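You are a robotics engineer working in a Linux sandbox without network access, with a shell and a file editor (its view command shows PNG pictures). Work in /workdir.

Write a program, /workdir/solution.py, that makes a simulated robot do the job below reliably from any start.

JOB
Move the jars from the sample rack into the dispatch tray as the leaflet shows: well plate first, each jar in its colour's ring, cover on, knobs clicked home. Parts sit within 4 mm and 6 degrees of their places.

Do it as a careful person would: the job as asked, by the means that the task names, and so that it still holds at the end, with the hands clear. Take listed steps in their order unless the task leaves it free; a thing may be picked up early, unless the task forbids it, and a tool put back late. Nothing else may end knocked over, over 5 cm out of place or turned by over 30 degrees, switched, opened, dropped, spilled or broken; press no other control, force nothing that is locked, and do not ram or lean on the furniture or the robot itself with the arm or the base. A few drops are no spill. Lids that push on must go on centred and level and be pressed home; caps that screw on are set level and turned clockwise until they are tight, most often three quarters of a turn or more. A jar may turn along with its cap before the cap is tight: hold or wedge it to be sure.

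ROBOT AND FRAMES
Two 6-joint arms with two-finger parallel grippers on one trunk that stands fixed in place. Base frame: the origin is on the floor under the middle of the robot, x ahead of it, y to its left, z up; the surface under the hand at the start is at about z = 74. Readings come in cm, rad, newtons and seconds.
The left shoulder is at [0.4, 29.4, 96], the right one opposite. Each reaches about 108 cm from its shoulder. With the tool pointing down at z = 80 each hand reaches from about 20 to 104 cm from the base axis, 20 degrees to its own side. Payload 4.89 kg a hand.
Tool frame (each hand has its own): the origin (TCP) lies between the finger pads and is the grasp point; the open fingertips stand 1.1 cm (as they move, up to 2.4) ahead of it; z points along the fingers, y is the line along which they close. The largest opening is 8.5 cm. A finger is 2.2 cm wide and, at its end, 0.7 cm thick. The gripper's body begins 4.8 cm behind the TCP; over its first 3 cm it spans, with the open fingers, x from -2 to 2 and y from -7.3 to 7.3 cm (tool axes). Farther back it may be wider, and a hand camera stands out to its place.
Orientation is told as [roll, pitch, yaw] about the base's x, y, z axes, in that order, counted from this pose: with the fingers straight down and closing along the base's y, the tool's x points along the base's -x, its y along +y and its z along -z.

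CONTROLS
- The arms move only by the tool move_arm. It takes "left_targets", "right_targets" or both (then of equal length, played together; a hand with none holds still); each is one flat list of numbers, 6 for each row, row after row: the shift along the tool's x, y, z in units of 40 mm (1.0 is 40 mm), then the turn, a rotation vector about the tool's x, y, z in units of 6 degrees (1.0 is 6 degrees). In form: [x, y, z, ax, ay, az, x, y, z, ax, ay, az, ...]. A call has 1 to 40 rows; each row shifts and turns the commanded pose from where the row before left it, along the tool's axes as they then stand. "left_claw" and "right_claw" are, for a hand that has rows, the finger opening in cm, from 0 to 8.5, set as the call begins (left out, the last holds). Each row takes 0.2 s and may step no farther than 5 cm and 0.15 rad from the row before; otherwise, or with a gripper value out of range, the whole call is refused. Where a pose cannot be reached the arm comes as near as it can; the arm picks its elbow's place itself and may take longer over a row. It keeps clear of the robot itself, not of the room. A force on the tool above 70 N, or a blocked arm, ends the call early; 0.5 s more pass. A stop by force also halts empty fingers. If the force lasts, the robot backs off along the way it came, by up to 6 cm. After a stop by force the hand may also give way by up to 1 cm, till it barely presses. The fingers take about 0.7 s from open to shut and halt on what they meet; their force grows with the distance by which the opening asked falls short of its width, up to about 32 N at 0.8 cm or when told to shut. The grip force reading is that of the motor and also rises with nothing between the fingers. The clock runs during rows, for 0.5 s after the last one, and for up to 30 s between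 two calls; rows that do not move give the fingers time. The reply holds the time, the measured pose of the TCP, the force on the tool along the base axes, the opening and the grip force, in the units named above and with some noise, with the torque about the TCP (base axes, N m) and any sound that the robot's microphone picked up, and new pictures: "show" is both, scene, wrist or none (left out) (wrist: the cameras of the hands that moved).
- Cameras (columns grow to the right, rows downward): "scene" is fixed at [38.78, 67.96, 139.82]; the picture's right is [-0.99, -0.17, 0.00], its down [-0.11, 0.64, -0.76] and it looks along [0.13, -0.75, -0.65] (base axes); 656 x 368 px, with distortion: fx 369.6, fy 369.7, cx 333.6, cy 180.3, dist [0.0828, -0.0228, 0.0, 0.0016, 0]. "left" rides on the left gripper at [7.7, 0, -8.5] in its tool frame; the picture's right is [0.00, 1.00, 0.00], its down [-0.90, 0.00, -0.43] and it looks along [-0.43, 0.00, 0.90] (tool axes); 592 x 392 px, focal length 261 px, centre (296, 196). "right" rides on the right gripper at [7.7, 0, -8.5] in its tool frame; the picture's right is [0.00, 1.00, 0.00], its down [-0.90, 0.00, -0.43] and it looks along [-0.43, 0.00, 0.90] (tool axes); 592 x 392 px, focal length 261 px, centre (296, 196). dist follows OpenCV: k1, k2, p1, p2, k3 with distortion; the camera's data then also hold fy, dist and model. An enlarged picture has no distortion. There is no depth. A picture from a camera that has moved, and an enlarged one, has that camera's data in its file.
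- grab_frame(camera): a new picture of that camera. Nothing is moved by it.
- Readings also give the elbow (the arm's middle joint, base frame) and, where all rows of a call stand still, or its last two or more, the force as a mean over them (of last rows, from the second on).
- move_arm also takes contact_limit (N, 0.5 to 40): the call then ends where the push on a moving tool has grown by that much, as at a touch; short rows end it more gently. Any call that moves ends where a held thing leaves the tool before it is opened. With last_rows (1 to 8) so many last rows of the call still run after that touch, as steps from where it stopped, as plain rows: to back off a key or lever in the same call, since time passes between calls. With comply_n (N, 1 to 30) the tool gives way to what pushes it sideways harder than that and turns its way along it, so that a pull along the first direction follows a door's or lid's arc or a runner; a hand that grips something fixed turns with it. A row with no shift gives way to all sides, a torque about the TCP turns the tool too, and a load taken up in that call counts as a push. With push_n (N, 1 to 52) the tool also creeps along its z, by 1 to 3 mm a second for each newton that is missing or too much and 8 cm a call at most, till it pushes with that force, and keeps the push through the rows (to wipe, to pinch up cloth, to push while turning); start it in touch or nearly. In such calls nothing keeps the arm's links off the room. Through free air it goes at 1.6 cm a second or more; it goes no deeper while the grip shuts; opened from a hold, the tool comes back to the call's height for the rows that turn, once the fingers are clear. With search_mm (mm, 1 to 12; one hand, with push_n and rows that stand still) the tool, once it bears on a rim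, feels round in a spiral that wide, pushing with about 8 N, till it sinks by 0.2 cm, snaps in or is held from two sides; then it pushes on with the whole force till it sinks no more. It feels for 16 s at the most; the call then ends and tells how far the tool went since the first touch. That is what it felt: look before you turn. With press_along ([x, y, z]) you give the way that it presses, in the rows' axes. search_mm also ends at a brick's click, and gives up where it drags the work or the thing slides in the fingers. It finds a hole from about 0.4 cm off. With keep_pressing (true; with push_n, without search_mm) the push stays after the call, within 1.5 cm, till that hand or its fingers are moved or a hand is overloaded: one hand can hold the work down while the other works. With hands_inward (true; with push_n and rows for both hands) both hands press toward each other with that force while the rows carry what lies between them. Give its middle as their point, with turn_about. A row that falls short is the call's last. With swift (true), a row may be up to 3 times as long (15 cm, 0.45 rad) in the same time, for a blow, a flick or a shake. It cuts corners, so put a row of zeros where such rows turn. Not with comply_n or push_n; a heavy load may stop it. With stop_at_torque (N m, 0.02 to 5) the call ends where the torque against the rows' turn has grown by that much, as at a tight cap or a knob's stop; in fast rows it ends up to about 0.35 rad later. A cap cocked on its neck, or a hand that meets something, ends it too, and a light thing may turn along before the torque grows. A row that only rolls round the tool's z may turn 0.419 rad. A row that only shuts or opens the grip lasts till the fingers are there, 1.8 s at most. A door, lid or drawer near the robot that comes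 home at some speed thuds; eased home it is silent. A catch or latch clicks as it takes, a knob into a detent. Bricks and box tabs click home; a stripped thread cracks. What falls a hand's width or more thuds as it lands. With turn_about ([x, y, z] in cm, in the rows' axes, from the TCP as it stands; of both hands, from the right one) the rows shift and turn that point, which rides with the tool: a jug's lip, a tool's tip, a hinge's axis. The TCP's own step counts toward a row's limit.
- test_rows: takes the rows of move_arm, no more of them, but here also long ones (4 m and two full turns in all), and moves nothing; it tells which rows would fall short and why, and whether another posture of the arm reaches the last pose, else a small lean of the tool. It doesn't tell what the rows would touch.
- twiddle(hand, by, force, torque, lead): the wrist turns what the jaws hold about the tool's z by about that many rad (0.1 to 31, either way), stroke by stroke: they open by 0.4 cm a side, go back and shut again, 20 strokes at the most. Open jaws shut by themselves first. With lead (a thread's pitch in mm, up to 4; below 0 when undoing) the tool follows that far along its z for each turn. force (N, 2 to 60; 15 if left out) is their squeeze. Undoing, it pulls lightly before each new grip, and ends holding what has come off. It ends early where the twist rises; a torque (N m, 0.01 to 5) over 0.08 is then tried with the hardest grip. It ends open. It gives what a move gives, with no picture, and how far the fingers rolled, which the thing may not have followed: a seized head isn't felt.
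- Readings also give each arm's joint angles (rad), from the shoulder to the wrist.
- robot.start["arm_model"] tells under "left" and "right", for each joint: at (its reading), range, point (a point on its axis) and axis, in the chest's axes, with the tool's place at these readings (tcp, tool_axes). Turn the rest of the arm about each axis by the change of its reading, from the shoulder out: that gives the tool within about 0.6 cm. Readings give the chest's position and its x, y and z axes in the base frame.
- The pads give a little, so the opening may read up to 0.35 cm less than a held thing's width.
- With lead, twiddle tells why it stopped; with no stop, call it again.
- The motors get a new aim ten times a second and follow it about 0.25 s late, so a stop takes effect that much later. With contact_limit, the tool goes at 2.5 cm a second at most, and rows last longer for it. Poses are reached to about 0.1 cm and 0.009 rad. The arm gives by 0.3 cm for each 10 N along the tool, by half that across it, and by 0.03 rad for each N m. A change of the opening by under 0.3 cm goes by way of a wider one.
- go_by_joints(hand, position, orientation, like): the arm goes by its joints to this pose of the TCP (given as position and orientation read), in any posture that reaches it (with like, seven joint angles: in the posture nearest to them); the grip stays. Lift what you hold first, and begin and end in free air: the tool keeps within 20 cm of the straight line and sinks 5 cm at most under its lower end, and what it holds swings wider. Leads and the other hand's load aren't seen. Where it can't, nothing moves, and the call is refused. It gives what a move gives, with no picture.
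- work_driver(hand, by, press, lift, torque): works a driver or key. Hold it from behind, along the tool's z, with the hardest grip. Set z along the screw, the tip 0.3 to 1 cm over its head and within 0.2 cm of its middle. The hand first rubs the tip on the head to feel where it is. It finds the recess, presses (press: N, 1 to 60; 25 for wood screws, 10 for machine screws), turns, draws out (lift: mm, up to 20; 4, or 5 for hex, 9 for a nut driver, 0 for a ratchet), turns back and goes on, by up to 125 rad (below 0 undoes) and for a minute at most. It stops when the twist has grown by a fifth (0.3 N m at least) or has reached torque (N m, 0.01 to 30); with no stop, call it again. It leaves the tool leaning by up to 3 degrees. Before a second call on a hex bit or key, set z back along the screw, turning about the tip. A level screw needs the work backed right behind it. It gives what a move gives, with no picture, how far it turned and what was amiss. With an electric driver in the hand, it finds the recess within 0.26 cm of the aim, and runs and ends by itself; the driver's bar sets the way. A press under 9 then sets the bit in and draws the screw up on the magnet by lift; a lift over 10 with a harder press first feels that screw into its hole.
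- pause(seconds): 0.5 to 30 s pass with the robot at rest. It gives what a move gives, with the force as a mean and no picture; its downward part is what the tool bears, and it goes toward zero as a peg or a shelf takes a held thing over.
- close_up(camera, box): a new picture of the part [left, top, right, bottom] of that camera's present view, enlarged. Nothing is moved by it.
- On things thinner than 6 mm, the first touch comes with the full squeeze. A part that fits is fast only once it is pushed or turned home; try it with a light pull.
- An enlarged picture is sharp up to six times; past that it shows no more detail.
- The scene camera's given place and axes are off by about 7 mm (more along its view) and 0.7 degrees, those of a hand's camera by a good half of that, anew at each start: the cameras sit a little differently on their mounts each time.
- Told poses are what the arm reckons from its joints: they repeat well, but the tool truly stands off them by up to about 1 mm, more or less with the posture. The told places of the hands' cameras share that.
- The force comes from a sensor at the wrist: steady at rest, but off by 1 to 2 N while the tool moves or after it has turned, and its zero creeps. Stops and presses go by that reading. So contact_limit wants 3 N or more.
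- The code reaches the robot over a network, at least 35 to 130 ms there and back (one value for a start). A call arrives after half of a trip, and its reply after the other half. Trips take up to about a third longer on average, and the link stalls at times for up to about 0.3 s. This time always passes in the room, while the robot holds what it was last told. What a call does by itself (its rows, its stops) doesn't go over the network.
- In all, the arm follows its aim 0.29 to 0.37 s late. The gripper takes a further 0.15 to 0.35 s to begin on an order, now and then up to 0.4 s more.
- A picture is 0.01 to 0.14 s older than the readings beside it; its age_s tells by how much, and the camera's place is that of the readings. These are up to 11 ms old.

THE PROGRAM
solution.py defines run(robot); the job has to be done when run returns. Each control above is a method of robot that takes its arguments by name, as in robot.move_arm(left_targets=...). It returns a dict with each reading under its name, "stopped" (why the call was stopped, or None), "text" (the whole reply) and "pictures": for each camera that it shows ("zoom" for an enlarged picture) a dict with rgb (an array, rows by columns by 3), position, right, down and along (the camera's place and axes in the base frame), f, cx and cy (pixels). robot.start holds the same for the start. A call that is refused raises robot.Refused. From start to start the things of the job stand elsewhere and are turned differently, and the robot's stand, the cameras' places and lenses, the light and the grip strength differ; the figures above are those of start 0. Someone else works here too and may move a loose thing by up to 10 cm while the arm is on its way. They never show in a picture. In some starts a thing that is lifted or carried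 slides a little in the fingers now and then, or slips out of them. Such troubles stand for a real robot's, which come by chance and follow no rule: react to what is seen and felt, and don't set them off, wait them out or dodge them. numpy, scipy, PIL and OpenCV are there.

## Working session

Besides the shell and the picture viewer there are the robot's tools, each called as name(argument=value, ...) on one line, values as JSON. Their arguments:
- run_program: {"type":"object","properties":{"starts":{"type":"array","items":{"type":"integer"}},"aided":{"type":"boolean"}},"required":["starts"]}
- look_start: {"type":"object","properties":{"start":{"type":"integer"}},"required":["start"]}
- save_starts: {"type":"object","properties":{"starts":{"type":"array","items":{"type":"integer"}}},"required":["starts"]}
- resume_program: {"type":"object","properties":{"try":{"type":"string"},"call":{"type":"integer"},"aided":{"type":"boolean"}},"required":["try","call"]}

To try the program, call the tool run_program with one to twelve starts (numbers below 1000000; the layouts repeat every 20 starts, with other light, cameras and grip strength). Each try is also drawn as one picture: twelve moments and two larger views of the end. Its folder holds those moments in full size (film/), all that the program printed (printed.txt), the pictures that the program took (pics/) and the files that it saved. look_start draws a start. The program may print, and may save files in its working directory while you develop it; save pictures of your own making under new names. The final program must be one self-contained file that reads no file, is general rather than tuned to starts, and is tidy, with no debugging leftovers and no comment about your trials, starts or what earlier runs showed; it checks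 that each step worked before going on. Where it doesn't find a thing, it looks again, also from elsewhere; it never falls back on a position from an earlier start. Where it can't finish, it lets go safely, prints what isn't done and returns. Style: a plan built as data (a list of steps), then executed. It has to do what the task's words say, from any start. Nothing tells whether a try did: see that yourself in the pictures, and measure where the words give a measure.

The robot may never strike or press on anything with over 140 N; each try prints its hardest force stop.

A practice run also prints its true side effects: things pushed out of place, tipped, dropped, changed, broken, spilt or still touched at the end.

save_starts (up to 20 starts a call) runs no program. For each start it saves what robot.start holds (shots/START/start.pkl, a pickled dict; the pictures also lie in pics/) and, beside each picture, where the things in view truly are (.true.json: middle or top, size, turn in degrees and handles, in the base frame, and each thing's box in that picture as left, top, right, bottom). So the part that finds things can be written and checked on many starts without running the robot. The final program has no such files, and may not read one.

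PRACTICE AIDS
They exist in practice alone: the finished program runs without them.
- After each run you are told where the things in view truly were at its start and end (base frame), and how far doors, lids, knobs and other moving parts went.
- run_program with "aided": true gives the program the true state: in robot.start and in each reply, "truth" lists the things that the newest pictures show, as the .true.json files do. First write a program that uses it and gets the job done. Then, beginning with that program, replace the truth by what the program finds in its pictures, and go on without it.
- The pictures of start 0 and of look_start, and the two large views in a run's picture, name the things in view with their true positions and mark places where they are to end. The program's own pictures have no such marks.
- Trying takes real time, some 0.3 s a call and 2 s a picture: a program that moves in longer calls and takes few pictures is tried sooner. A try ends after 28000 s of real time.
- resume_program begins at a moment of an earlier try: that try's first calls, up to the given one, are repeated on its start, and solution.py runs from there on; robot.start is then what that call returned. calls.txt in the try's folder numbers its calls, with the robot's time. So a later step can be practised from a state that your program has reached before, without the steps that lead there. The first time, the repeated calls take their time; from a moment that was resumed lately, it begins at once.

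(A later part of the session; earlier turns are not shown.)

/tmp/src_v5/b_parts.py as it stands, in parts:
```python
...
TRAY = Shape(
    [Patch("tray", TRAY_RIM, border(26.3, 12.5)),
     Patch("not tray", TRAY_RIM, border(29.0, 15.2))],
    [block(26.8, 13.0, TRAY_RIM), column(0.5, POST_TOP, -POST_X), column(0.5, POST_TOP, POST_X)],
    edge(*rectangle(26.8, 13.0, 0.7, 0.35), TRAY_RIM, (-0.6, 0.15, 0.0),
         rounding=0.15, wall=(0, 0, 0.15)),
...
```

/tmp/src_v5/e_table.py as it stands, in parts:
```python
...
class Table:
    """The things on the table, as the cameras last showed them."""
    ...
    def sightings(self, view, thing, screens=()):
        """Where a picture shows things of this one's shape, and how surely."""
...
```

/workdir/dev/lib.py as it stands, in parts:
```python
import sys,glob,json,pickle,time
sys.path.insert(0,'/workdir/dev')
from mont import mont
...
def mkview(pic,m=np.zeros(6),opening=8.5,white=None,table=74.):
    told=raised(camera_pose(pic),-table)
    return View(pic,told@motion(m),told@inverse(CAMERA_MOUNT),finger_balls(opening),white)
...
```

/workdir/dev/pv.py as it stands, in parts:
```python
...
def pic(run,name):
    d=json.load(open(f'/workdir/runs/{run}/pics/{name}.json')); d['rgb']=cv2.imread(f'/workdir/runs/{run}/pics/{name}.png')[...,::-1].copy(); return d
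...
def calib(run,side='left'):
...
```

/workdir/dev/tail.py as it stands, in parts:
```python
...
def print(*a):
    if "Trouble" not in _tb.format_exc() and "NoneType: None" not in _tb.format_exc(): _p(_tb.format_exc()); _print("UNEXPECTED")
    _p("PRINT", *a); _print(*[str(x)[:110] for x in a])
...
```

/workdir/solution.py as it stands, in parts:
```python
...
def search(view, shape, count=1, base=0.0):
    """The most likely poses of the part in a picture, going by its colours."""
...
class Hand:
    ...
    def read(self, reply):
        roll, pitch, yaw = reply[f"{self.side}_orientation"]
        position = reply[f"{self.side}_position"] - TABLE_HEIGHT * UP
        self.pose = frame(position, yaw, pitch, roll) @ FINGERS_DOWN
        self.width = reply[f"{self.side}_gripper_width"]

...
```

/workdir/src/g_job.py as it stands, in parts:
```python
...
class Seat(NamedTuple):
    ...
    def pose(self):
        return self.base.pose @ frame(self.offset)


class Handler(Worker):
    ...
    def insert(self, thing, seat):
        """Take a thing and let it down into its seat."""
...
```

run_program(starts=[134,135,136,137,138,139,140])

```text
start 134: the program ran to its end; ended at 631 s after 296 calls; force stops 0; side effects: none; picture: runs/041_start134/film.png
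truly, at the start (base frame, cm): dispatch tray middle [54.0, 15.3, 77.6], turned -89.0 degrees; well plate middle [57.2, 38.6, 74.7], turned 4.0 degrees; red powder jar middle [36.3, 16.7, 76.6], turned -20.0 degrees; orange powder jar middle [76.8, -12.7, 76.6], turned 35.0 degrees; yellow powder jar middle [69.5, -6.9, 77.0], turned -2.0 degrees; green powder jar middle [52.7, -11.4, 77.0], turned -163.0 degrees; blue powder jar middle [70.5, -21.5, 76.6], turned -112.0 degrees; purple powder jar middle [64.0, -6.6, 77.0], turned -25.0 degrees; pink powder jar middle [34.1, -4.3, 76.6], turned 103.0 degrees; black powder jar middle [36.1, -17.5, 76.6], turned -50.0 degrees; jar cover middle [69.3, 16.6, 75.3], turned -92.0 degrees; press knob middle [37.4, -23.9, 74.9], turned -12.0 degrees; press knob middle [45.3, -8.2, 74.9], turned 154.0 degrees; teal t-shirt middle [56.9, -33.6, 78.6], its own corners (two of the hem, then the upper outer ends) [[66.7, -37.9, 74.2], [63.5, -36.0, 74.1], [66.5, -29.6, 77.1], [66.5, -31.1, 74.4]], the middle of its top edge [51.0, -31.5, 81.9], 12% lying open; sample rack middle [61.1, -9.2, 74.8], turned -3.0 degrees; leaflet middle [87.9, 17.2, 87.3], turned -89.0 degrees
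truly, at the end (base frame, cm): dispatch tray middle [54.0, 15.3, 77.6], turned -89.0 degrees; well plate middle [53.9, 15.3, 75.4], turned -89.0 degrees; red powder jar middle [56.5, 23.1, 77.3], turned 40.0 degrees; orange powder jar middle [56.6, 17.9, 77.3], turned 117.0 degrees; yellow powder jar middle [56.7, 12.6, 77.3], turned 83.0 degrees; green powder jar middle [56.7, 7.4, 77.3], turned -127.0 degrees; blue powder jar middle [51.1, 23.0, 77.3], turned -121.0 degrees; purple powder jar middle [51.3, 17.9, 77.3], turned 5.0 degrees; pink powder jar middle [51.3, 12.6, 77.3], turned 44.0 degrees; black powder jar middle [51.4, 7.4, 77.3], turned 12.0 degrees; jar cover middle [54.1, 15.3, 81.2], turned -89.0 degrees; press knob middle [54.2, 3.4, 81.2], turned 51.0 degrees; press knob middle [53.8, 27.2, 81.2], turned -115.0 degrees; teal t-shirt middle [56.9, -33.6, 78.6], its own corners (two of the hem, then the upper outer ends) [[66.7, -37.9, 74.2], [63.5, -36.0, 74.1], [66.5, -29.6, 77.1], [66.5, -31.1, 74.4]], the middle of its top edge [51.0, -31.5, 81.9], 12% lying open
The tray is packed.

start 135: the program ran to its end; ended at 542 s after 265 calls; force stops 0; side effects: none; picture: runs/041_start135/film.png
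truly, at the start (base frame, cm): dispatch tray middle [63.7, 8.2, 77.6], turned -89.0 degrees; well plate middle [59.6, 32.5, 74.7], turned -5.0 degrees; red powder jar middle [53.6, -9.2, 76.6], turned 84.0 degrees; orange powder jar middle [73.0, -17.0, 77.0], turned -117.0 degrees; yellow powder jar middle [95.6, -17.8, 76.6], turned 113.0 degrees; green powder jar middle [41.6, -5.3, 76.6], turned 139.0 degrees; blue powder jar middle [78.5, -17.4, 77.0], turned -94.0 degrees; purple powder jar middle [50.1, -2.8, 76.6], turned 79.0 degrees; pink powder jar middle [67.5, -16.7, 77.0], turned -140.0 degrees; black powder jar middle [52.6, -24.6, 76.6], turned -17.0 degrees; jar cover middle [77.5, 8.0, 75.3], turned -90.0 degrees; press knob middle [54.1, 16.5, 74.9], turned -114.0 degrees; press knob middle [50.4, 11.5, 74.9], turned -76.0 degrees; teal t-shirt middle [66.9, -38.6, 78.6], its own corners (two of the hem, then the upper outer ends) [[76.7, -42.9, 74.2], [73.5, -41.0, 74.1], [76.6, -34.6, 77.1], [76.5, -36.0, 74.4]], the middle of its top edge [61.0, -36.4, 81.9], 12% lying open; sample rack middle [70.4, -14.1, 74.8], turned -3.0 degrees; leaflet middle [95.5, 13.2, 87.3], turned -95.0 degrees
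truly, at the end (base frame, cm): dispatch tray middle [63.7, 8.2, 77.6], turned -89.0 degrees; well plate middle [63.7, 8.2, 75.4], turned -89.0 degrees; red powder jar middle [66.4, 16.1, 77.3], turned 55.0 degrees; orange powder jar middle [66.4, 10.8, 77.3], turned -27.0 degrees; yellow powder jar middle [66.5, 5.5, 77.3], turned 178.0 degrees; green powder jar middle [66.6, 0.5, 77.3], turned 130.0 degrees; blue powder jar middle [60.9, 16.1, 77.3], turned -123.0 degrees; purple powder jar middle [60.9, 10.8, 77.3], turned 115.0 degrees; pink powder jar middle [61.0, 5.6, 77.3], turned -125.0 degrees; black powder jar middle [61.1, 0.4, 77.3], turned 3.0 degrees; jar cover middle [63.8, 8.3, 81.2], turned -89.0 degrees; press knob middle [63.9, -3.7, 81.2], turned -153.0 degrees; press knob middle [63.6, 20.1, 81.2], turned -56.0 degrees
The tray is packed.

start 136: the program ran to its end; ended at 555 s after 267 calls; force stops 0; side effects: none; picture: runs/041_start136/film.png
truly, at the start (base frame, cm): dispatch tray middle [52.0, 2.5, 77.6], turned -94.0 degrees; well plate middle [46.3, 25.7, 74.7], turned 6.0 degrees; red powder jar middle [40.5, -7.8, 76.6], turned 96.0 degrees; orange powder jar middle [83.0, -27.9, 76.6], turned 87.0 degrees; yellow powder jar middle [69.8, -17.2, 77.0], turned 1.0 degrees; green powder jar middle [49.1, -29.4, 76.6], turned -83.0 degrees; blue powder jar middle [69.8, -22.7, 77.0], turned -91.0 degrees; purple powder jar middle [41.0, -26.4, 76.6], turned 37.0 degrees; pink powder jar middle [58.8, -22.7, 77.0], turned -137.0 degrees; black powder jar middle [86.1, -19.0, 76.6], turned -166.0 degrees; jar cover middle [68.6, 4.1, 75.3], turned 95.0 degrees; press knob middle [31.9, -11.9, 74.9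], turned -82.0 degrees; press knob middle [33.7, -17.3, 74.9], turned -119.0 degrees; teal t-shirt middle [56.9, -43.6, 78.6], its own corners (two of the hem, then the upper outer ends) [[66.7, -47.9, 74.2], [63.5, -46.0, 74.1], [66.6, -39.6, 77.1], [66.5, -41.0, 74.4]], the middle of its top edge [51.0, -41.4, 81.9], 12% lying open; leaflet middle [86.9, 6.9, 87.3], turned -88.0 degrees; sample rack middle [61.5, -20.0, 74.8], turned 0.0 degrees
truly, at the end (base frame, cm): dispatch tray middle [52.0, 2.5, 77.6], turned -94.0 degrees; well plate middle [52.1, 2.5, 75.4], turned -94.0 degrees; red powder jar middle [55.3, 10.1, 77.3], turned 47.0 degrees; orange powder jar middle [55.0, 4.9, 77.3], turned 68.0 degrees; yellow powder jar middle [54.6, -0.2, 77.3], turned 2.0 degrees; green powder jar middle [54.2, -5.6, 77.3], turned 88.0 degrees; blue powder jar middle [49.8, 10.4, 77.3], turned -76.0 degrees; purple powder jar middle [49.5, 5.3, 77.3], turned 38.0 degrees; pink powder jar middle [49.2, 0.1, 77.3], turned -26.0 degrees; black powder jar middle [49.0, -5.2, 77.3], turned -115.0 degrees; jar cover middle [52.0, 2.6, 81.2], turned 86.0 degrees; press knob middle [52.8, 14.4, 81.2], turned -86.0 degrees; press knob middle [51.3, -9.4, 81.2], turned -148.0 degrees; teal t-shirt middle [56.9, -43.6, 78.6], its own corners (two of the hem, then the upper outer ends) [[66.7, -47.9, 74.2], [63.5, -46.0, 74.1], [66.6, -39.6, 77.1], [66.5, -41.0, 74.4]], the middle of its top edge [51.0, -41.4, 81.9], 12% lying open
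The tray is packed.

start 137: the program ran to its end; ended at 520 s after 268 calls; force stops 0; side effects: none; picture: runs/041_start137/film.png
truly, at the start (base frame, cm): dispatch tray middle [52.5, 20.1, 77.6], turned -92.0 degrees; well plate middle [53.4, 43.3, 74.7], turned -176.0 degrees; red powder jar middle [39.5, -9.1, 76.6], turned 128.0 degrees; orange powder jar middle [63.3, -5.6, 77.0], turned -111.0 degrees; yellow powder jar middle [80.5, -12.8, 76.6], turned -40.0 degrees; green powder jar middle [34.5, 8.5, 76.6], turned -106.0 degrees; blue powder jar middle [67.5, -15.0, 76.6], turned 173.0 degrees; purple powder jar middle [31.6, -1.0, 76.6], turned 131.0 degrees; pink powder jar middle [57.8, -5.9, 77.0], turned -134.0 degrees; black powder jar middle [52.0, -0.7, 77.0], turned -65.0 degrees; jar cover middle [68.0, 18.8, 75.3], turned -93.0 degrees; press knob middle [40.2, -0.8, 74.9], turned 32.0 degrees; press knob middle [39.4, 25.0, 74.9], turned 59.0 degrees; teal t-shirt middle [56.9, -28.6, 78.6], its own corners (two of the hem, then the upper outer ends) [[66.7, -32.9, 74.2], [63.5, -31.0, 74.1], [66.5, -24.6, 77.1], [66.5, -26.1, 74.4]], the middle of its top edge [51.0, -26.5, 81.9], 12% lying open; sample rack middle [60.4, -3.0, 74.8], turned 3.0 degrees; leaflet middle [85.2, 16.3, 87.3], turned -88.0 degrees
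truly, at the end (base frame, cm): dispatch tray middle [52.5, 20.1, 77.6], turned -92.0 degrees; well plate middle [52.6, 20.1, 75.4], turned -92.0 degrees; red powder jar middle [55.5, 27.7, 77.3], turned -144.0 degrees; orange powder jar middle [55.3, 22.5, 77.3], turned -38.0 degrees; yellow powder jar middle [55.2, 17.3, 77.3], turned -7.0 degrees; green powder jar middle [55.0, 12.2, 77.3], turned -120.0 degrees; blue powder jar middle [50.1, 28.0, 77.3], turned 121.0 degrees; purple powder jar middle [49.9, 22.8, 77.3], turned 174.0 degrees; pink powder jar middle [49.7, 17.6, 77.3], turned -111.0 degrees; black powder jar middle [49.6, 12.4, 77.3], turned -47.0 degrees; jar cover middle [52.5, 20.1, 81.2], turned -92.0 degrees; press knob middle [52.1, 8.2, 81.2], turned 90.0 degrees; press knob middle [52.9, 32.0, 81.2], turned 71.0 degrees; teal t-shirt middle [56.9, -28.6, 78.6], its own corners (two of the hem, then the upper outer ends) [[66.7, -32.9, 74.2], [63.5, -31.0, 74.1], [66.5, -24.6, 77.1], [66.5, -26.1, 74.4]], the middle of its top edge [51.0, -26.5, 81.9], 12% lying open
The tray is packed.

start 138: the program ran to its end; ended at 564 s after 269 calls; force stops 0; side effects: none; picture: runs/041_start138/film.png
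truly, at the start (base frame, cm): dispatch tray middle [57.5, 13.0, 77.6], turned -90.0 degrees; well plate middle [60.3, 35.0, 74.7], turned 0.0 degrees; red powder jar middle [45.5, 15.7, 76.6], turned -158.0 degrees; orange powder jar middle [76.6, -22.0, 76.6], turned -116.0 degrees; yellow powder jar middle [75.2, -6.6, 77.0], turned 0.0 degrees; green powder jar middle [29.6, -4.7, 76.6], turned 98.0 degrees; blue powder jar middle [75.1, -12.1, 77.0], turned -92.0 degrees; purple powder jar middle [41.7, -2.7, 76.6], turned -137.0 degrees; pink powder jar middle [88.3, -16.7, 76.6], turned 29.0 degrees; black powder jar middle [58.7, -6.2, 77.0], turned -69.0 degrees; jar cover middle [70.7, 11.3, 75.3], turned -89.0 degrees; press knob middle [52.7, -19.8, 74.9], turned 98.0 degrees; press knob middle [47.5, -5.6, 74.9], turned 69.0 degrees; teal t-shirt middle [61.9, -33.6, 78.6], its own corners (two of the hem, then the upper outer ends) [[71.7, -37.9, 74.2], [68.5, -36.0, 74.1], [71.5, -29.6, 77.1], [71.5, -31.1, 74.4]], the middle of its top edge [56.0, -31.5, 81.9], 12% lying open; sample rack middle [66.9, -9.2, 74.8], turned -1.0 degrees; leaflet middle [91.5, 16.9, 87.3], turned -89.0 degrees
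truly, at the end (base frame, cm): dispatch tray middle [57.4, 13.2, 77.6], turned -90.0 degrees; well plate middle [57.5, 13.3, 75.4], turned -90.0 degrees; red powder jar middle [60.0, 21.2, 77.3], turned 122.0 degrees; orange powder jar middle [60.2, 16.0, 77.3], turned -120.0 degrees; yellow powder jar middle [60.1, 10.7, 77.3], turned 10.0 degrees; green powder jar middle [60.2, 5.5, 77.3], turned 83.0 degrees; blue powder jar middle [54.6, 21.0, 77.3], turned 38.0 degrees; purple powder jar middle [54.8, 15.8, 77.3], turned -122.0 degrees; pink powder jar middle [54.6, 10.7, 77.3], turned 20.0 degrees; black powder jar middle [54.8, 5.6, 77.3], turned -33.0 degrees; jar cover middle [57.5, 13.3, 81.2], turned -90.0 degrees; press knob middle [57.5, 1.3, 81.2], turned 113.0 degrees; press knob middle [57.3, 25.1, 81.2], turned 144.0 degrees; teal t-shirt middle [61.9, -33.6, 78.6], its own corners (two of the hem, then the upper outer ends) [[71.7, -37.9, 74.2], [68.5, -36.0, 74.1], [71.5, -29.6, 77.1], [71.5, -31.1, 74.4]], the middle of its top edge [56.0, -31.5, 81.9], 12% lying open
The tray is packed.

start 139: the program ran to its end; ended at 573 s after 273 calls; force stops 0; side effects: none; picture: runs/041_start139/film.png
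truly, at the start (base frame, cm): dispatch tray middle [57.9, 20.0, 77.6], turned -92.0 degrees; well plate middle [53.7, 43.6, 74.7], turned -1.0 degrees; red powder jar middle [39.8, 20.4, 76.6], turned -52.0 degrees; orange powder jar middle [71.5, -15.0, 76.6], turned -75.0 degrees; yellow powder jar middle [81.4, -14.3, 76.6], turned 88.0 degrees; green powder jar middle [62.2, -12.6, 76.6], turned 134.0 degrees; blue powder jar middle [82.6, -7.7, 76.6], turned 96.0 degrees; purple powder jar middle [69.3, -2.2, 77.0], turned -22.0 degrees; pink powder jar middle [39.2, 4.9, 76.6], turned -149.0 degrees; black powder jar middle [46.1, -1.0, 76.6], turned -42.0 degrees; jar cover middle [72.7, 16.6, 75.3], turned -94.0 degrees; press knob middle [46.7, 5.2, 74.9], turned 114.0 degrees; press knob middle [48.4, -9.5, 74.9], turned 107.0 degrees; teal t-shirt middle [61.9, -28.6, 78.6], its own corners (two of the hem, then the upper outer ends) [[71.7, -32.9, 74.2], [68.5, -31.0, 74.1], [71.5, -24.6, 77.1], [71.5, -26.1, 74.4]], the middle of its top edge [56.0, -26.5, 81.9], 12% lying open; leaflet middle [91.5, 19.2, 87.3], turned -92.0 degrees; sample rack middle [66.5, -5.0, 74.8], turned 0.0 degrees
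truly, at the end (base frame, cm): dispatch tray middle [58.0, 20.2, 77.6], turned -91.0 degrees; well plate middle [58.1, 20.2, 75.4], turned -91.0 degrees; red powder jar middle [61.0, 28.0, 77.3], turned 12.0 degrees; orange powder jar middle [60.8, 22.8, 77.3], turned -71.0 degrees; yellow powder jar middle [60.7, 17.6, 77.3], turned 118.0 degrees; green powder jar middle [60.6, 12.5, 77.3], turned 115.0 degrees; blue powder jar middle [55.5, 28.1, 77.3], turned -161.0 degrees; purple powder jar middle [55.4, 22.9, 77.3], turned 10.0 degrees; pink powder jar middle [55.3, 17.7, 77.3], turned -125.0 degrees; black powder jar middle [55.2, 12.5, 77.3], turned -15.0 degrees; jar cover middle [58.0, 20.1, 81.2], turned -92.0 degrees; press knob middle [58.3, 32.1, 81.2], turned -157.0 degrees; press knob middle [57.7, 8.3, 81.2], turned 146.0 degrees
The tray is packed.

start 140: the program ran to its end; ended at 551 s after 265 calls; force stops 0; side effects: none; picture: runs/041_start140/film.png
truly, at the start (base frame, cm): dispatch tray middle [43.9, 3.9, 77.6], turned 126.0 degrees; well plate middle [54.2, 27.4, 74.7], turned 1.0 degrees; red powder jar middle [83.5, -29.1, 76.6], turned -131.0 degrees; orange powder jar middle [63.8, -23.4, 77.0], turned -120.0 degrees; yellow powder jar middle [69.8, -18.5, 77.0], turned -5.0 degrees; green powder jar middle [52.8, -22.3, 77.0], turned -166.0 degrees; blue powder jar middle [69.2, -24.0, 77.0], turned -97.0 degrees; purple powder jar middle [64.3, -17.9, 77.0], turned -28.0 degrees; pink powder jar middle [79.9, -18.8, 76.6], turned -42.0 degrees; black powder jar middle [37.7, -31.8, 76.6], turned -91.0 degrees; jar cover middle [66.5, 2.3, 75.3], turned -86.0 degrees; press knob middle [77.1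, -30.7, 74.9], turned 59.0 degrees; press knob middle [29.3, -18.5, 74.9], turned 54.0 degrees; teal t-shirt middle [56.9, -43.6, 78.6], its own corners (two of the hem, then the upper outer ends) [[66.7, -47.9, 74.2], [63.5, -46.0, 74.1], [66.6, -39.6, 77.1], [66.5, -41.0, 74.4]], the middle of its top edge [51.0, -41.4, 81.9], 12% lying open; sample rack middle [61.3, -20.4, 74.8], turned -6.0 degrees; leaflet middle [85.7, 10.0, 87.3], turned -89.0 degrees
truly, at the end (base frame, cm): dispatch tray middle [43.9, 3.9, 77.6], turned 126.0 degrees; well plate middle [44.0, 3.9, 75.4], turned 126.0 degrees; red powder jar middle [46.4, -4.0, 77.3], turned -130.0 degrees; orange powder jar middle [43.4, 0.2, 77.3], turned -34.0 degrees; yellow powder jar middle [40.3, 4.4, 77.3], turned -4.0 degrees; green powder jar middle [37.3, 8.6, 77.3], turned -150.0 degrees; blue powder jar middle [50.8, -1.0, 77.3], turned -36.0 degrees; purple powder jar middle [47.6, 3.3, 77.3], turned 48.0 degrees; pink powder jar middle [44.6, 7.6, 77.3], turned -17.0 degrees; black powder jar middle [41.6, 11.8, 77.3], turned -120.0 degrees; jar cover middle [44.0, 3.9, 81.2], turned -55.0 degrees; press knob middle [37.0, 13.6, 81.2], turned 44.0 degrees; press knob middle [50.8, -5.8, 81.2], turned 30.0 degrees; teal t-shirt middle [56.9, -43.6, 78.6], its own corners (two of the hem, then the upper outer ends) [[66.7, -47.9, 74.2], [63.5, -46.0, 74.1], [66.6, -39.6, 77.1], [66.5, -41.0, 74.4]], the middle of its top edge [51.0, -41.4, 81.9], 12% lying open
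The tray is packed.
```

run_program(starts=[141,142,143,144,145,146,147])

```text
start 141: the program ran to its end; ended at 517 s after 268 calls; force stops 0; side effects: none; picture: runs/042_start141/film.png
truly, at the start (base frame, cm): dispatch tray middle [63.3, 23.2, 77.6], turned -87.0 degrees; well plate middle [65.7, 47.7, 74.7], turned 5.0 degrees; red powder jar middle [49.0, 27.5, 76.6], turned 174.0 degrees; orange powder jar middle [56.1, -8.5, 76.6], turned -38.0 degrees; yellow powder jar middle [79.7, 2.8, 77.0], turned 1.0 degrees; green powder jar middle [86.8, 2.0, 76.6], turned -131.0 degrees; blue powder jar middle [76.0, -9.0, 76.6], turned 58.0 degrees; purple powder jar middle [94.2, -6.0, 76.6], turned -21.0 degrees; pink powder jar middle [50.7, 14.6, 76.6], turned 95.0 degrees; black powder jar middle [42.8, 5.2, 76.6], turned -61.0 degrees; jar cover middle [77.5, 23.0, 75.3], turned -90.0 degrees; press knob middle [48.3, 4.7, 74.9], turned -75.0 degrees; press knob middle [47.3, -9.4, 74.9], turned -142.0 degrees; teal t-shirt middle [66.9, -23.6, 78.6], its own corners (two of the hem, then the upper outer ends) [[76.7, -27.9, 74.2], [73.5, -26.0, 74.1], [76.5, -19.6, 77.1], [76.5, -21.0, 74.4]], the middle of its top edge [61.0, -21.4, 81.9], 12% lying open; sample rack middle [71.5, 0.0, 74.8], turned 0.0 degrees; leaflet middle [95.1, 32.1, 87.3], turned -86.0 degrees
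truly, at the end (base frame, cm): dispatch tray middle [63.3, 23.2, 77.6], turned -87.0 degrees; well plate middle [63.4, 23.1, 75.4], turned -87.0 degrees; red powder jar middle [65.7, 31.1, 77.3], turned 176.0 degrees; orange powder jar middle [66.0, 25.8, 77.3], turned -30.0 degrees; yellow powder jar middle [66.2, 20.7, 77.3], turned -51.0 degrees; green powder jar middle [66.4, 15.4, 77.3], turned -78.0 degrees; blue powder jar middle [60.3, 30.8, 77.3], turned 171.0 degrees; purple powder jar middle [60.5, 25.6, 77.3], turned 41.0 degrees; pink powder jar middle [60.8, 20.4, 77.3], turned 98.0 degrees; black powder jar middle [61.0, 15.2, 77.3], turned -73.0 degrees; jar cover middle [63.3, 23.2, 81.2], turned -88.0 degrees; press knob middle [62.8, 35.1, 81.2], turned -12.0 degrees; press knob middle [63.8, 11.3, 81.2], turned -94.0 degrees
The tray is packed.

start 142: the program ran to its end; ended at 530 s after 263 calls; force stops 0; side effects: none; picture: runs/042_start142/film.png
truly, at the start (base frame, cm): dispatch tray middle [52.7, 20.6, 77.6], turned 177.0 degrees; well plate middle [76.9, 38.6, 74.7], turned 3.0 degrees; red powder jar middle [63.2, -13.8, 76.6], turned -33.0 degrees; orange powder jar middle [74.1, 11.0, 76.6], turned -41.0 degrees; yellow powder jar middle [84.8, -7.2, 77.0], turned 1.0 degrees; green powder jar middle [103.3, -13.3, 76.6], turned 141.0 degrees; blue powder jar middle [47.7, -11.9, 76.6], turned 156.0 degrees; purple powder jar middle [79.3, -7.2, 77.0], turned -22.0 degrees; pink powder jar middle [73.8, -12.7, 77.0], turned -137.0 degrees; black powder jar middle [92.4, -14.4, 76.6], turned 136.0 degrees; jar cover middle [83.9, 12.9, 75.3], turned -87.0 degrees; press knob middle [63.9, 10.0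, 74.9], turned -91.0 degrees; press knob middle [54.2, -7.2, 74.9], turned 48.0 degrees; teal t-shirt middle [71.9, -33.6, 78.6], its own corners (two of the hem, then the upper outer ends) [[81.7, -37.9, 74.2], [78.5, -36.0, 74.1], [81.5, -29.6, 77.1], [81.5, -31.1, 74.4]], the middle of its top edge [66.0, -31.5, 81.9], 12% lying open; sample rack middle [76.5, -10.0, 74.8], turned 0.0 degrees
truly, at the end (base frame, cm): dispatch tray middle [52.7, 20.6, 77.6], turned 176.0 degrees; well plate middle [52.8, 20.5, 75.4], turned 177.0 degrees; red powder jar middle [60.4, 17.3, 77.3], turned 38.0 degrees; orange powder jar middle [55.3, 17.7, 77.3], turned -60.0 degrees; yellow powder jar middle [50.1, 18.0, 77.3], turned 3.0 degrees; green powder jar middle [44.8, 18.2, 77.3], turned 87.0 degrees; blue powder jar middle [60.7, 22.8, 77.3], turned 178.0 degrees; purple powder jar middle [55.5, 23.0, 77.3], turned -45.0 degrees; pink powder jar middle [50.3, 23.4, 77.3], turned -106.0 degrees; black powder jar middle [45.1, 23.7, 77.3], turned 173.0 degrees; jar cover middle [52.7, 20.6, 81.2], turned -4.0 degrees; press knob middle [40.8, 21.3, 81.2], turned 174.0 degrees; press knob middle [64.6, 19.9, 81.2], turned -15.0 degrees
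The tray is packed.

start 143: the program ran to its end; ended at 597 s after 275 calls; force stops 0; side effects: none; picture: runs/042_start143/film.png
truly, at the start (base frame, cm): dispatch tray middle [52.5, 18.0, 77.6], turned -90.0 degrees; well plate middle [59.4, 41.4, 74.7], turned 3.0 degrees; red powder jar middle [38.7, 16.6, 76.6], turned -108.0 degrees; orange powder jar middle [62.4, -16.0, 76.6], turned 169.0 degrees; yellow powder jar middle [70.3, -1.0, 77.0], turned -1.0 degrees; green powder jar middle [33.3, -0.3, 76.6], turned -103.0 degrees; blue powder jar middle [81.9, -7.9, 76.6], turned 127.0 degrees; purple powder jar middle [49.9, -13.9, 76.6], turned -66.0 degrees; pink powder jar middle [41.2, -6.8, 76.6], turned 4.0 degrees; black powder jar middle [39.9, 6.0, 76.6], turned -125.0 degrees; jar cover middle [68.3, 19.1, 75.3], turned -95.0 degrees; press knob middle [35.4, -9.1, 74.9], turned -93.0 degrees; press knob middle [41.4, -0.6, 74.9], turned 46.0 degrees; teal t-shirt middle [56.9, -28.6, 78.6], its own corners (two of the hem, then the upper outer ends) [[66.7, -32.9, 74.2], [63.5, -31.0, 74.1], [66.5, -24.6, 77.1], [66.5, -26.1, 74.4]], the middle of its top edge [51.0, -26.5, 81.9], 12% lying open; leaflet middle [86.4, 19.9, 87.3], turned -88.0 degrees; sample rack middle [62.0, -3.4, 74.8], turned -2.0 degrees
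truly, at the end (base frame, cm): dispatch tray middle [51.1, 20.9, 77.6], turned -90.0 degrees; well plate middle [51.2, 20.9, 75.4], turned -90.0 degrees; red powder jar middle [54.0, 28.7, 77.3], turned -43.0 degrees; orange powder jar middle [54.0, 23.5, 77.3], turned -161.0 degrees; yellow powder jar middle [53.9, 18.3, 77.3], turned 14.0 degrees; green powder jar middle [53.9, 13.2, 77.3], turned -113.0 degrees; blue powder jar middle [48.5, 28.6, 77.3], turned -143.0 degrees; purple powder jar middle [48.6, 23.5, 77.3], turned -37.0 degrees; pink powder jar middle [48.4, 18.3, 77.3], turned -12.0 degrees; black powder jar middle [48.4, 13.1, 77.3], turned -151.0 degrees; jar cover middle [51.2, 20.8, 81.2], turned -90.0 degrees; press knob middle [51.2, 32.8, 81.2], turned -44.0 degrees; press knob middle [51.1, 9.0, 81.2], turned 106.0 degrees
The tray is packed.

start 144: the program ran to its end; ended at 548 s after 263 calls; force stops 0; side effects: none; picture: runs/042_start144/film.png
truly, at the start (base frame, cm): dispatch tray middle [52.2, 24.4, 77.6], turned -87.0 degrees; well plate middle [56.2, 46.5, 74.7], turned 0.0 degrees; red powder jar middle [29.3, 8.5, 76.6], turned -84.0 degrees; orange powder jar middle [79.4, -0.7, 76.6], turned 83.0 degrees; yellow powder jar middle [69.8, 2.8, 77.0], turned 1.0 degrees; green powder jar middle [39.3, 0.0, 76.6], turned 171.0 degrees; blue powder jar middle [62.9, -10.9, 76.6], turned -91.0 degrees; purple powder jar middle [64.3, 2.8, 77.0], turned -22.0 degrees; pink powder jar middle [71.9, -10.0, 76.6], turned -171.0 degrees; black powder jar middle [41.1, 6.8, 76.6], turned -151.0 degrees; jar cover middle [68.6, 21.5, 75.3], turned -82.0 degrees; press knob middle [39.5, 22.4,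 74.9], turned -49.0 degrees; press knob middle [38.7, 15.8, 74.9], turned -108.0 degrees; teal t-shirt middle [56.9, -23.6, 78.6], its own corners (two of the hem, then the upper outer ends) [[66.7, -27.9, 74.2], [63.5, -26.0, 74.1], [66.5, -19.6, 77.1], [66.5, -21.1, 74.4]], the middle of its top edge [51.0, -21.5, 81.9], 12% lying open; sample rack middle [61.5, 0.0, 74.8], turned 0.0 degrees; leaflet middle [86.3, 29.0, 87.3], turned -90.0 degrees
truly, at the end (base frame, cm): dispatch tray middle [52.2, 24.4, 77.6], turned -87.0 degrees; well plate middle [52.2, 24.4, 75.4], turned -87.0 degrees; red powder jar middle [54.6, 32.3, 77.3], turned -7.0 degrees; orange powder jar middle [54.8, 27.1, 77.3], turned 83.0 degrees; yellow powder jar middle [55.0, 22.0, 77.3], turned 78.0 degrees; green powder jar middle [55.2, 16.8, 77.3], turned 174.0 degrees; blue powder jar middle [49.0, 32.1, 77.3], turned -158.0 degrees; purple powder jar middle [49.4, 26.8, 77.3], turned 6.0 degrees; pink powder jar middle [49.7, 21.7, 77.3], turned -143.0 degrees; black powder jar middle [49.9, 16.5, 77.3], turned -134.0 degrees; jar cover middle [52.2, 24.4, 81.2], turned -87.0 degrees; press knob middle [51.6, 36.3, 81.2], turned -56.0 degrees; press knob middle [52.7, 12.5, 81.2], turned -120.0 degrees
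The tray is packed.

start 145: the program ran to its end; ended at 531 s after 262 calls; force stops 0; side effects: none; picture: runs/042_start145/film.png
truly, at the start (base frame, cm): dispatch tray middle [52.2, 16.2, 77.6], turned -92.0 degrees; well plate middle [54.3, 43.3, 74.7], turned 1.0 degrees; red powder jar middle [57.9, -2.2, 77.0], turned -45.0 degrees; orange powder jar middle [28.1, 0.6, 76.6], turned 37.0 degrees; yellow powder jar middle [68.9, -2.1, 77.0], turned 1.0 degrees; green powder jar middle [52.4, -7.7, 77.0], turned -160.0 degrees; blue powder jar middle [64.5, -14.7, 76.6], turned -20.0 degrees; purple powder jar middle [29.5, -8.2, 76.6], turned 118.0 degrees; pink powder jar middle [57.9, -7.7, 77.0], turned -137.0 degrees; black powder jar middle [79.4, -10.3, 76.6], turned -149.0 degrees; jar cover middle [66.1, 18.2, 75.3], turned -92.0 degrees; press knob middle [41.1, -5.2, 74.9], turned 156.0 degrees; press knob middle [39.0, 9.8, 74.9], turned 161.0 degrees; teal t-shirt middle [56.9, -28.6, 78.6], its own corners (two of the hem, then the upper outer ends) [[66.7, -32.9, 74.2], [63.5, -31.0, 74.1], [66.5, -24.6, 77.1], [66.5, -26.1, 74.4]], the middle of its top edge [51.0, -26.5, 81.9], 12% lying open; sample rack middle [60.7, -4.9, 74.8], turned 0.0 degrees; leaflet middle [85.3, 17.4, 87.3], turned -94.0 degrees
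truly, at the end (base frame, cm): dispatch tray middle [52.2, 16.2, 77.6], turned -92.0 degrees; well plate middle [52.2, 16.2, 75.4], turned -92.0 degrees; red powder jar middle [55.2, 23.8, 77.3], turned -22.0 degrees; orange powder jar middle [55.0, 18.6, 77.3], turned 14.0 degrees; yellow powder jar middle [54.9, 13.4, 77.3], turned 24.0 degrees; green powder jar middle [54.6, 8.2, 77.3], turned -102.0 degrees; blue powder jar middle [49.9, 24.1, 77.3], turned -93.0 degrees; purple powder jar middle [49.7, 18.9, 77.3], turned 170.0 degrees; pink powder jar middle [49.4, 13.7, 77.3], turned -119.0 degrees; black powder jar middle [49.3, 8.4, 77.3], turned -77.0 degrees; jar cover middle [52.3, 16.2, 81.2], turned -92.0 degrees; press knob middle [51.7, 4.3, 81.2], turned -172.0 degrees; press knob middle [52.7, 28.0, 81.2], turned -146.0 degrees; teal t-shirt middle [56.9, -28.6, 78.6], its own corners (two of the hem, then the upper outer ends) [[66.7, -32.9, 74.2], [63.5, -31.0, 74.1], [66.5, -24.6, 77.1], [66.5, -26.1, 74.4]], the middle of its top edge [51.0, -26.5, 81.9], 12% lying open
The tray is packed.

start 146: the program ran to its end; ended at 566 s after 267 calls; force stops 0; side effects: none; picture: runs/042_start146/film.png
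truly, at the start (base frame, cm): dispatch tray middle [53.8, 6.6, 77.6], turned -93.0 degrees; well plate middle [59.8, 31.9, 74.7], turned -8.0 degrees; red powder jar middle [59.9, -22.9, 76.6], turned -6.0 degrees; orange powder jar middle [83.4, -18.4, 76.6], turned 79.0 degrees; yellow powder jar middle [41.5, -26.9, 76.6], turned 14.0 degrees; green powder jar middle [39.3, -15.6, 76.6], turned -98.0 degrees; blue powder jar middle [69.8, -17.8, 77.0], turned -91.0 degrees; purple powder jar middle [64.3, -12.3, 77.0], turned -22.0 degrees; pink powder jar middle [70.2, -25.4, 76.6], turned 35.0 degrees; black powder jar middle [32.6, 6.3, 76.6], turned 21.0 degrees; jar cover middle [67.5, 8.0, 75.3], turned -90.0 degrees; press knob middle [39.2, -6.2, 74.9], turned -179.0 degrees; press knob middle [40.6, 3.0, 74.9], turned -43.0 degrees; teal t-shirt middle [56.9, -38.6, 78.6], its own corners (two of the hem, then the upper outer ends) [[66.7, -42.9, 74.2], [63.5, -41.0, 74.1], [66.5, -34.6, 77.1], [66.5, -36.1, 74.4]], the middle of its top edge [51.0, -36.5, 81.9], 12% lying open; sample rack middle [61.5, -15.0, 74.8], turned 0.0 degrees; leaflet middle [86.6, 12.7, 87.3], turned -92.0 degrees
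truly, at the end (base frame, cm): dispatch tray middle [53.8, 6.6, 77.6], turned -93.0 degrees; well plate middle [53.9, 6.6, 75.4], turned -92.0 degrees; red powder jar middle [56.9, 14.3, 77.3], turned 27.0 degrees; orange powder jar middle [56.6, 9.0, 77.3], turned -158.0 degrees; yellow powder jar middle [56.6, 3.9, 77.3], turned -43.0 degrees; green powder jar middle [56.4, -1.4, 77.3], turned -91.0 degrees; blue powder jar middle [51.5, 14.4, 77.3], turned -148.0 degrees; purple powder jar middle [51.4, 9.2, 77.3], turned 11.0 degrees; pink powder jar middle [51.1, 4.0, 77.3], turned -3.0 degrees; black powder jar middle [50.8, -1.2, 77.3], turned 58.0 degrees; jar cover middle [53.9, 6.6, 81.2], turned -92.0 degrees; press knob middle [53.2, -5.3, 81.2], turned -177.0 degrees; press knob middle [54.3, 18.5, 81.2], turned -11.0 degrees; teal t-shirt middle [56.9, -38.6, 78.6], its own corners (two of the hem, then the upper outer ends) [[66.7, -42.9, 74.2], [63.5, -41.0, 74.1], [66.5, -34.6, 77.1], [66.5, -36.1, 74.4]], the middle of its top edge [51.0, -36.5, 81.9], 12% lying open
truly, parts that move: door lever turns from 0 (shut) to 40 (open) degrees: -0 at the start, -0 to -0 on the way, -0 at the end
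The tray is packed.

start 147: the program ran to its end; ended at 557 s after 268 calls; force stops 0; side effects: none; picture: runs/042_start147/film.png
truly, at the start (base frame, cm): dispatch tray middle [45.6, 12.9, 77.6], turned -9.0 degrees; well plate middle [44.7, 31.6, 74.7], turned 171.0 degrees; red powder jar middle [56.0, 0.2, 76.6], turned -24.0 degrees; orange powder jar middle [63.8, -13.3, 77.0], turned -112.0 degrees; yellow powder jar middle [75.3, -21.1, 76.6], turned -105.0 degrees; green powder jar middle [52.8, -13.7, 77.0], turned -158.0 degrees; blue powder jar middle [69.3, -13.1, 77.0], turned -89.0 degrees; purple powder jar middle [45.9, -21.2, 76.6], turned -14.0 degrees; pink powder jar middle [79.3, -14.4, 76.6], turned 104.0 degrees; black powder jar middle [47.3, -7.6, 76.6], turned -77.0 degrees; jar cover middle [67.5, 13.0, 75.3], turned -90.0 degrees; press knob middle [49.3, -1.2, 74.9], turned 53.0 degrees; press knob middle [25.8, -0.1, 74.9], turned 46.0 degrees; teal t-shirt middle [56.9, -33.6, 78.6], its own corners (two of the hem, then the upper outer ends) [[66.7, -37.9, 74.2], [63.5, -36.0, 74.1], [66.6, -29.6, 77.1], [66.5, -31.0, 74.4]], the middle of its top edge [51.0, -31.4, 81.9], 12% lying open; leaflet middle [84.6, 13.0, 87.3], turned -92.0 degrees; sample rack middle [60.9, -10.7, 74.8], turned 2.0 degrees
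truly, at the end (base frame, cm): dispatch tray middle [45.6, 12.9, 77.6], turned -10.0 degrees; well plate middle [45.7, 12.9, 75.4], turned -10.0 degrees; red powder jar middle [38.3, 16.8, 77.3], turned -59.0 degrees; orange powder jar middle [43.5, 16.1, 77.3], turned -122.0 degrees; yellow powder jar middle [48.6, 15.1, 77.3], turned -69.0 degrees; green powder jar middle [53.8, 14.2, 77.3], turned -132.0 degrees; blue powder jar middle [37.5, 11.6, 77.3], turned -113.0 degrees; purple powder jar middle [42.7, 10.5, 77.3], turned 62.0 degrees; pink powder jar middle [47.8, 9.8, 77.3], turned 79.0 degrees; black powder jar middle [52.9, 8.9, 77.3], turned -41.0 degrees; jar cover middle [45.6, 12.9, 81.2], turned -9.0 degrees; press knob middle [33.9, 14.9, 81.2], turned 140.0 degrees; press knob middle [57.4, 10.9, 81.2], turned -119.0 degrees; teal t-shirt middle [56.9, -33.6, 78.6], its own corners (two of the hem, then the upper outer ends) [[66.7, -37.9, 74.2], [63.5, -36.0, 74.1], [66.6, -29.6, 77.1], [66.5, -31.0, 74.4]], the middle of its top edge [51.0, -31.4, 81.9], 12% lying open
The tray is packed.
```

```bash
cd /workdir/dev; cat > /tmp/q5.py <<'E'
import sys,os; sys.path.insert(0,'/workdir/dev')
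from pv import *
run='042_start143'; m,e=calib(run); T=Table(); T.tray.shape=TRAY
for f in sorted(glob.glob(f'/workdir/runs/{run}/pics/*_left.png'))[:22]:
    n=os.path.basename(f)[:-4]; v=mkview(pic(run,n),m,6.5); s=T.sightings(v,T.tray)
    print(n,v.tool[:3,3].round(),[x.pose[:2,3].round(1) for x in s][:1])
ims=[]
for r in sorted(glob.glob('/workdir/runs/04[12]_*')):
    im=cv2.imread(sorted(glob.glob(r+'/film/*.png'))[11]); im=im[40:340,150:500].copy(); cv2.putText(im,r[-3:],(4,290),0,0.7,(0,255,255),2); ims.append(im)
ims.append(ims[0]*0)
cv2.imwrite('/tmp/ends.png',np.vstack([np.hstack(ims[i:i+5]) for i in (0,5,10)]))
E
python3 /tmp/q5.py; ls ../runs/042_start143/film | tr '\n' ' '; cd ../runs; for r in 041* 042*; do echo -n "$r: "; awk '{d=$2-p; p=$2; if (d>14) printf "%s(%.0f) ", $1, d}' $r/calls.txt; echo; done
```

```text
000_left [56. 27. 29.] [array([52.4, 18. ])]
006_left [40. 28. 34.] [array([52.4, 18. ])]
009_left [62. 30. 34.] [array([52.4, 18. ])]
011_left [76. 20. 34.] []
014_left [58.  2. 34.] [array([52.4, 17.9])]
016_left [36. -0. 34.] [array([52.4, 18. ])]
032_left [51. 17. 18.] [array([52.4, 18. ])]
036_left [59. 41.  9.] []
039_left [59. 41.  2.] []
047_left [49. 22. 11.] []
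050_left [60. 31. 25.] []
052_left [73. 22. 32.] [array([51. , 20.7])]
055_left [49. 38. 29.] []
058_left [48. 25. 11.] []
059_left [48. 25. 11.] []
062_left [51. 21.  3.] []
067_left [51. 21. 25.] [array([51.1, 20.6])]
189_left [ 50. -14.  10.] []
197_left [49. 23. 14.] []
205_left [48. 23. 11.] []
228_left [40.  6. 10.] []
236_left [48. 13. 14.] []
00_0s.png 01_18s.png 02_86s.png 03_110s.png 04_156s.png 05_188s.png 06_238s.png 07_288s.png 08_363s.png 09_425s.png 10_526s.png 11_597s.png 041_start134: 14(24) 24(19) 209(18) 
041_start135: 14(25) 24(18) 
041_start136: 14(23) 24(18) 
041_start137: 14(24) 24(19) 
041_start138: 14(24) 24(19) 40(17) 
041_start139: 14(25) 24(20) 218(18) 
041_start140: 14(23) 24(18) 
042_start141: 14(27) 24(20) 
042_start142: 14(28) 24(21) 
042_start143: 14(27) 24(22) 
042_start144: 14(28) 24(21) 
042_start145: 14(26) 24(21) 
042_start146: 14(27) 24(22) 
042_start147: 14(26) 24(21) 
```

View /tmp/ends.png

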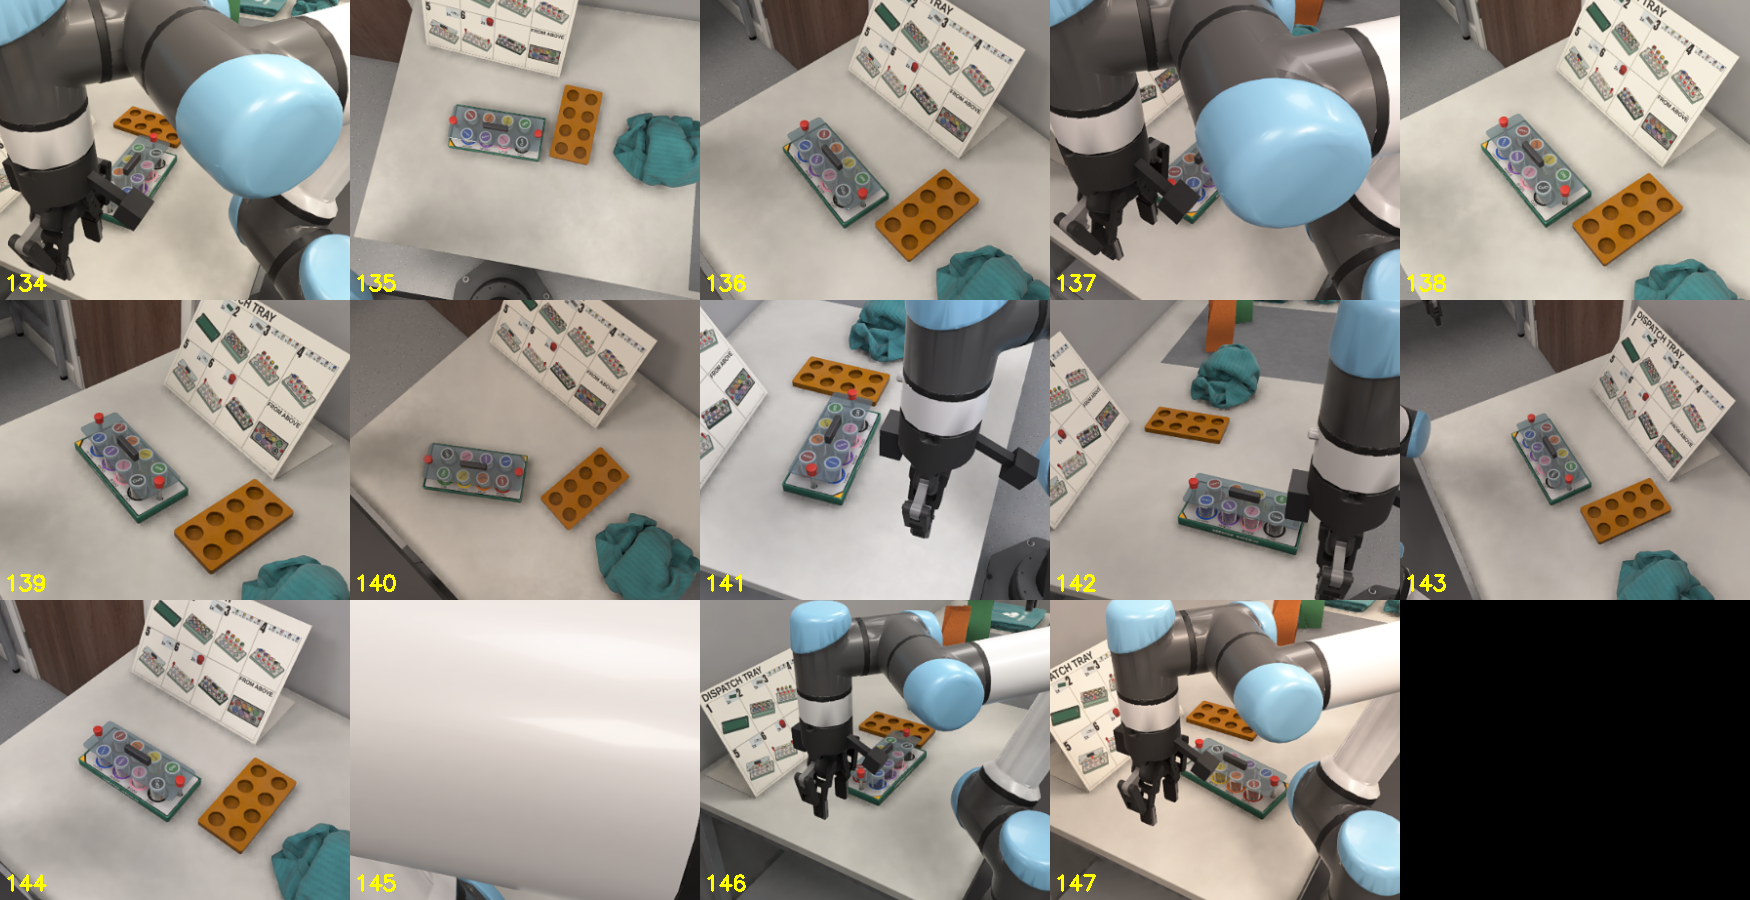

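```bash
cd /workdir; cmp solution.py /tmp/final_v5.py && python3 - <<'E'
import ast,re
src=open('solution.py').read(); t=ast.parse(src); names=set()
for n in ast.walk(t):
    if isinstance(n,(ast.FunctionDef,ast.ClassDef)): names.add(n.name)
    elif isinstance(n,(ast.Import,ast.ImportFrom)): names|={a.asname or a.name for a in n.names}
    elif isinstance(n,ast.Name) and isinstance(n.ctx,ast.Store): names.add(n.id)
    elif isinstance(n,ast.Attribute) and isinstance(n.ctx,ast.Store): names.add(n.attr)
print('used once:',[x for x in names if len(re.findall(r'\b%s\b'%x,src))<2])
print([l for l in src.split('\n') if re.search(r'trial\b|debug|start \d|truth|TODO|earlier run',l)], max(map(len,src.split('\n'))))
E
```

```text
used once: []
[] 100
```

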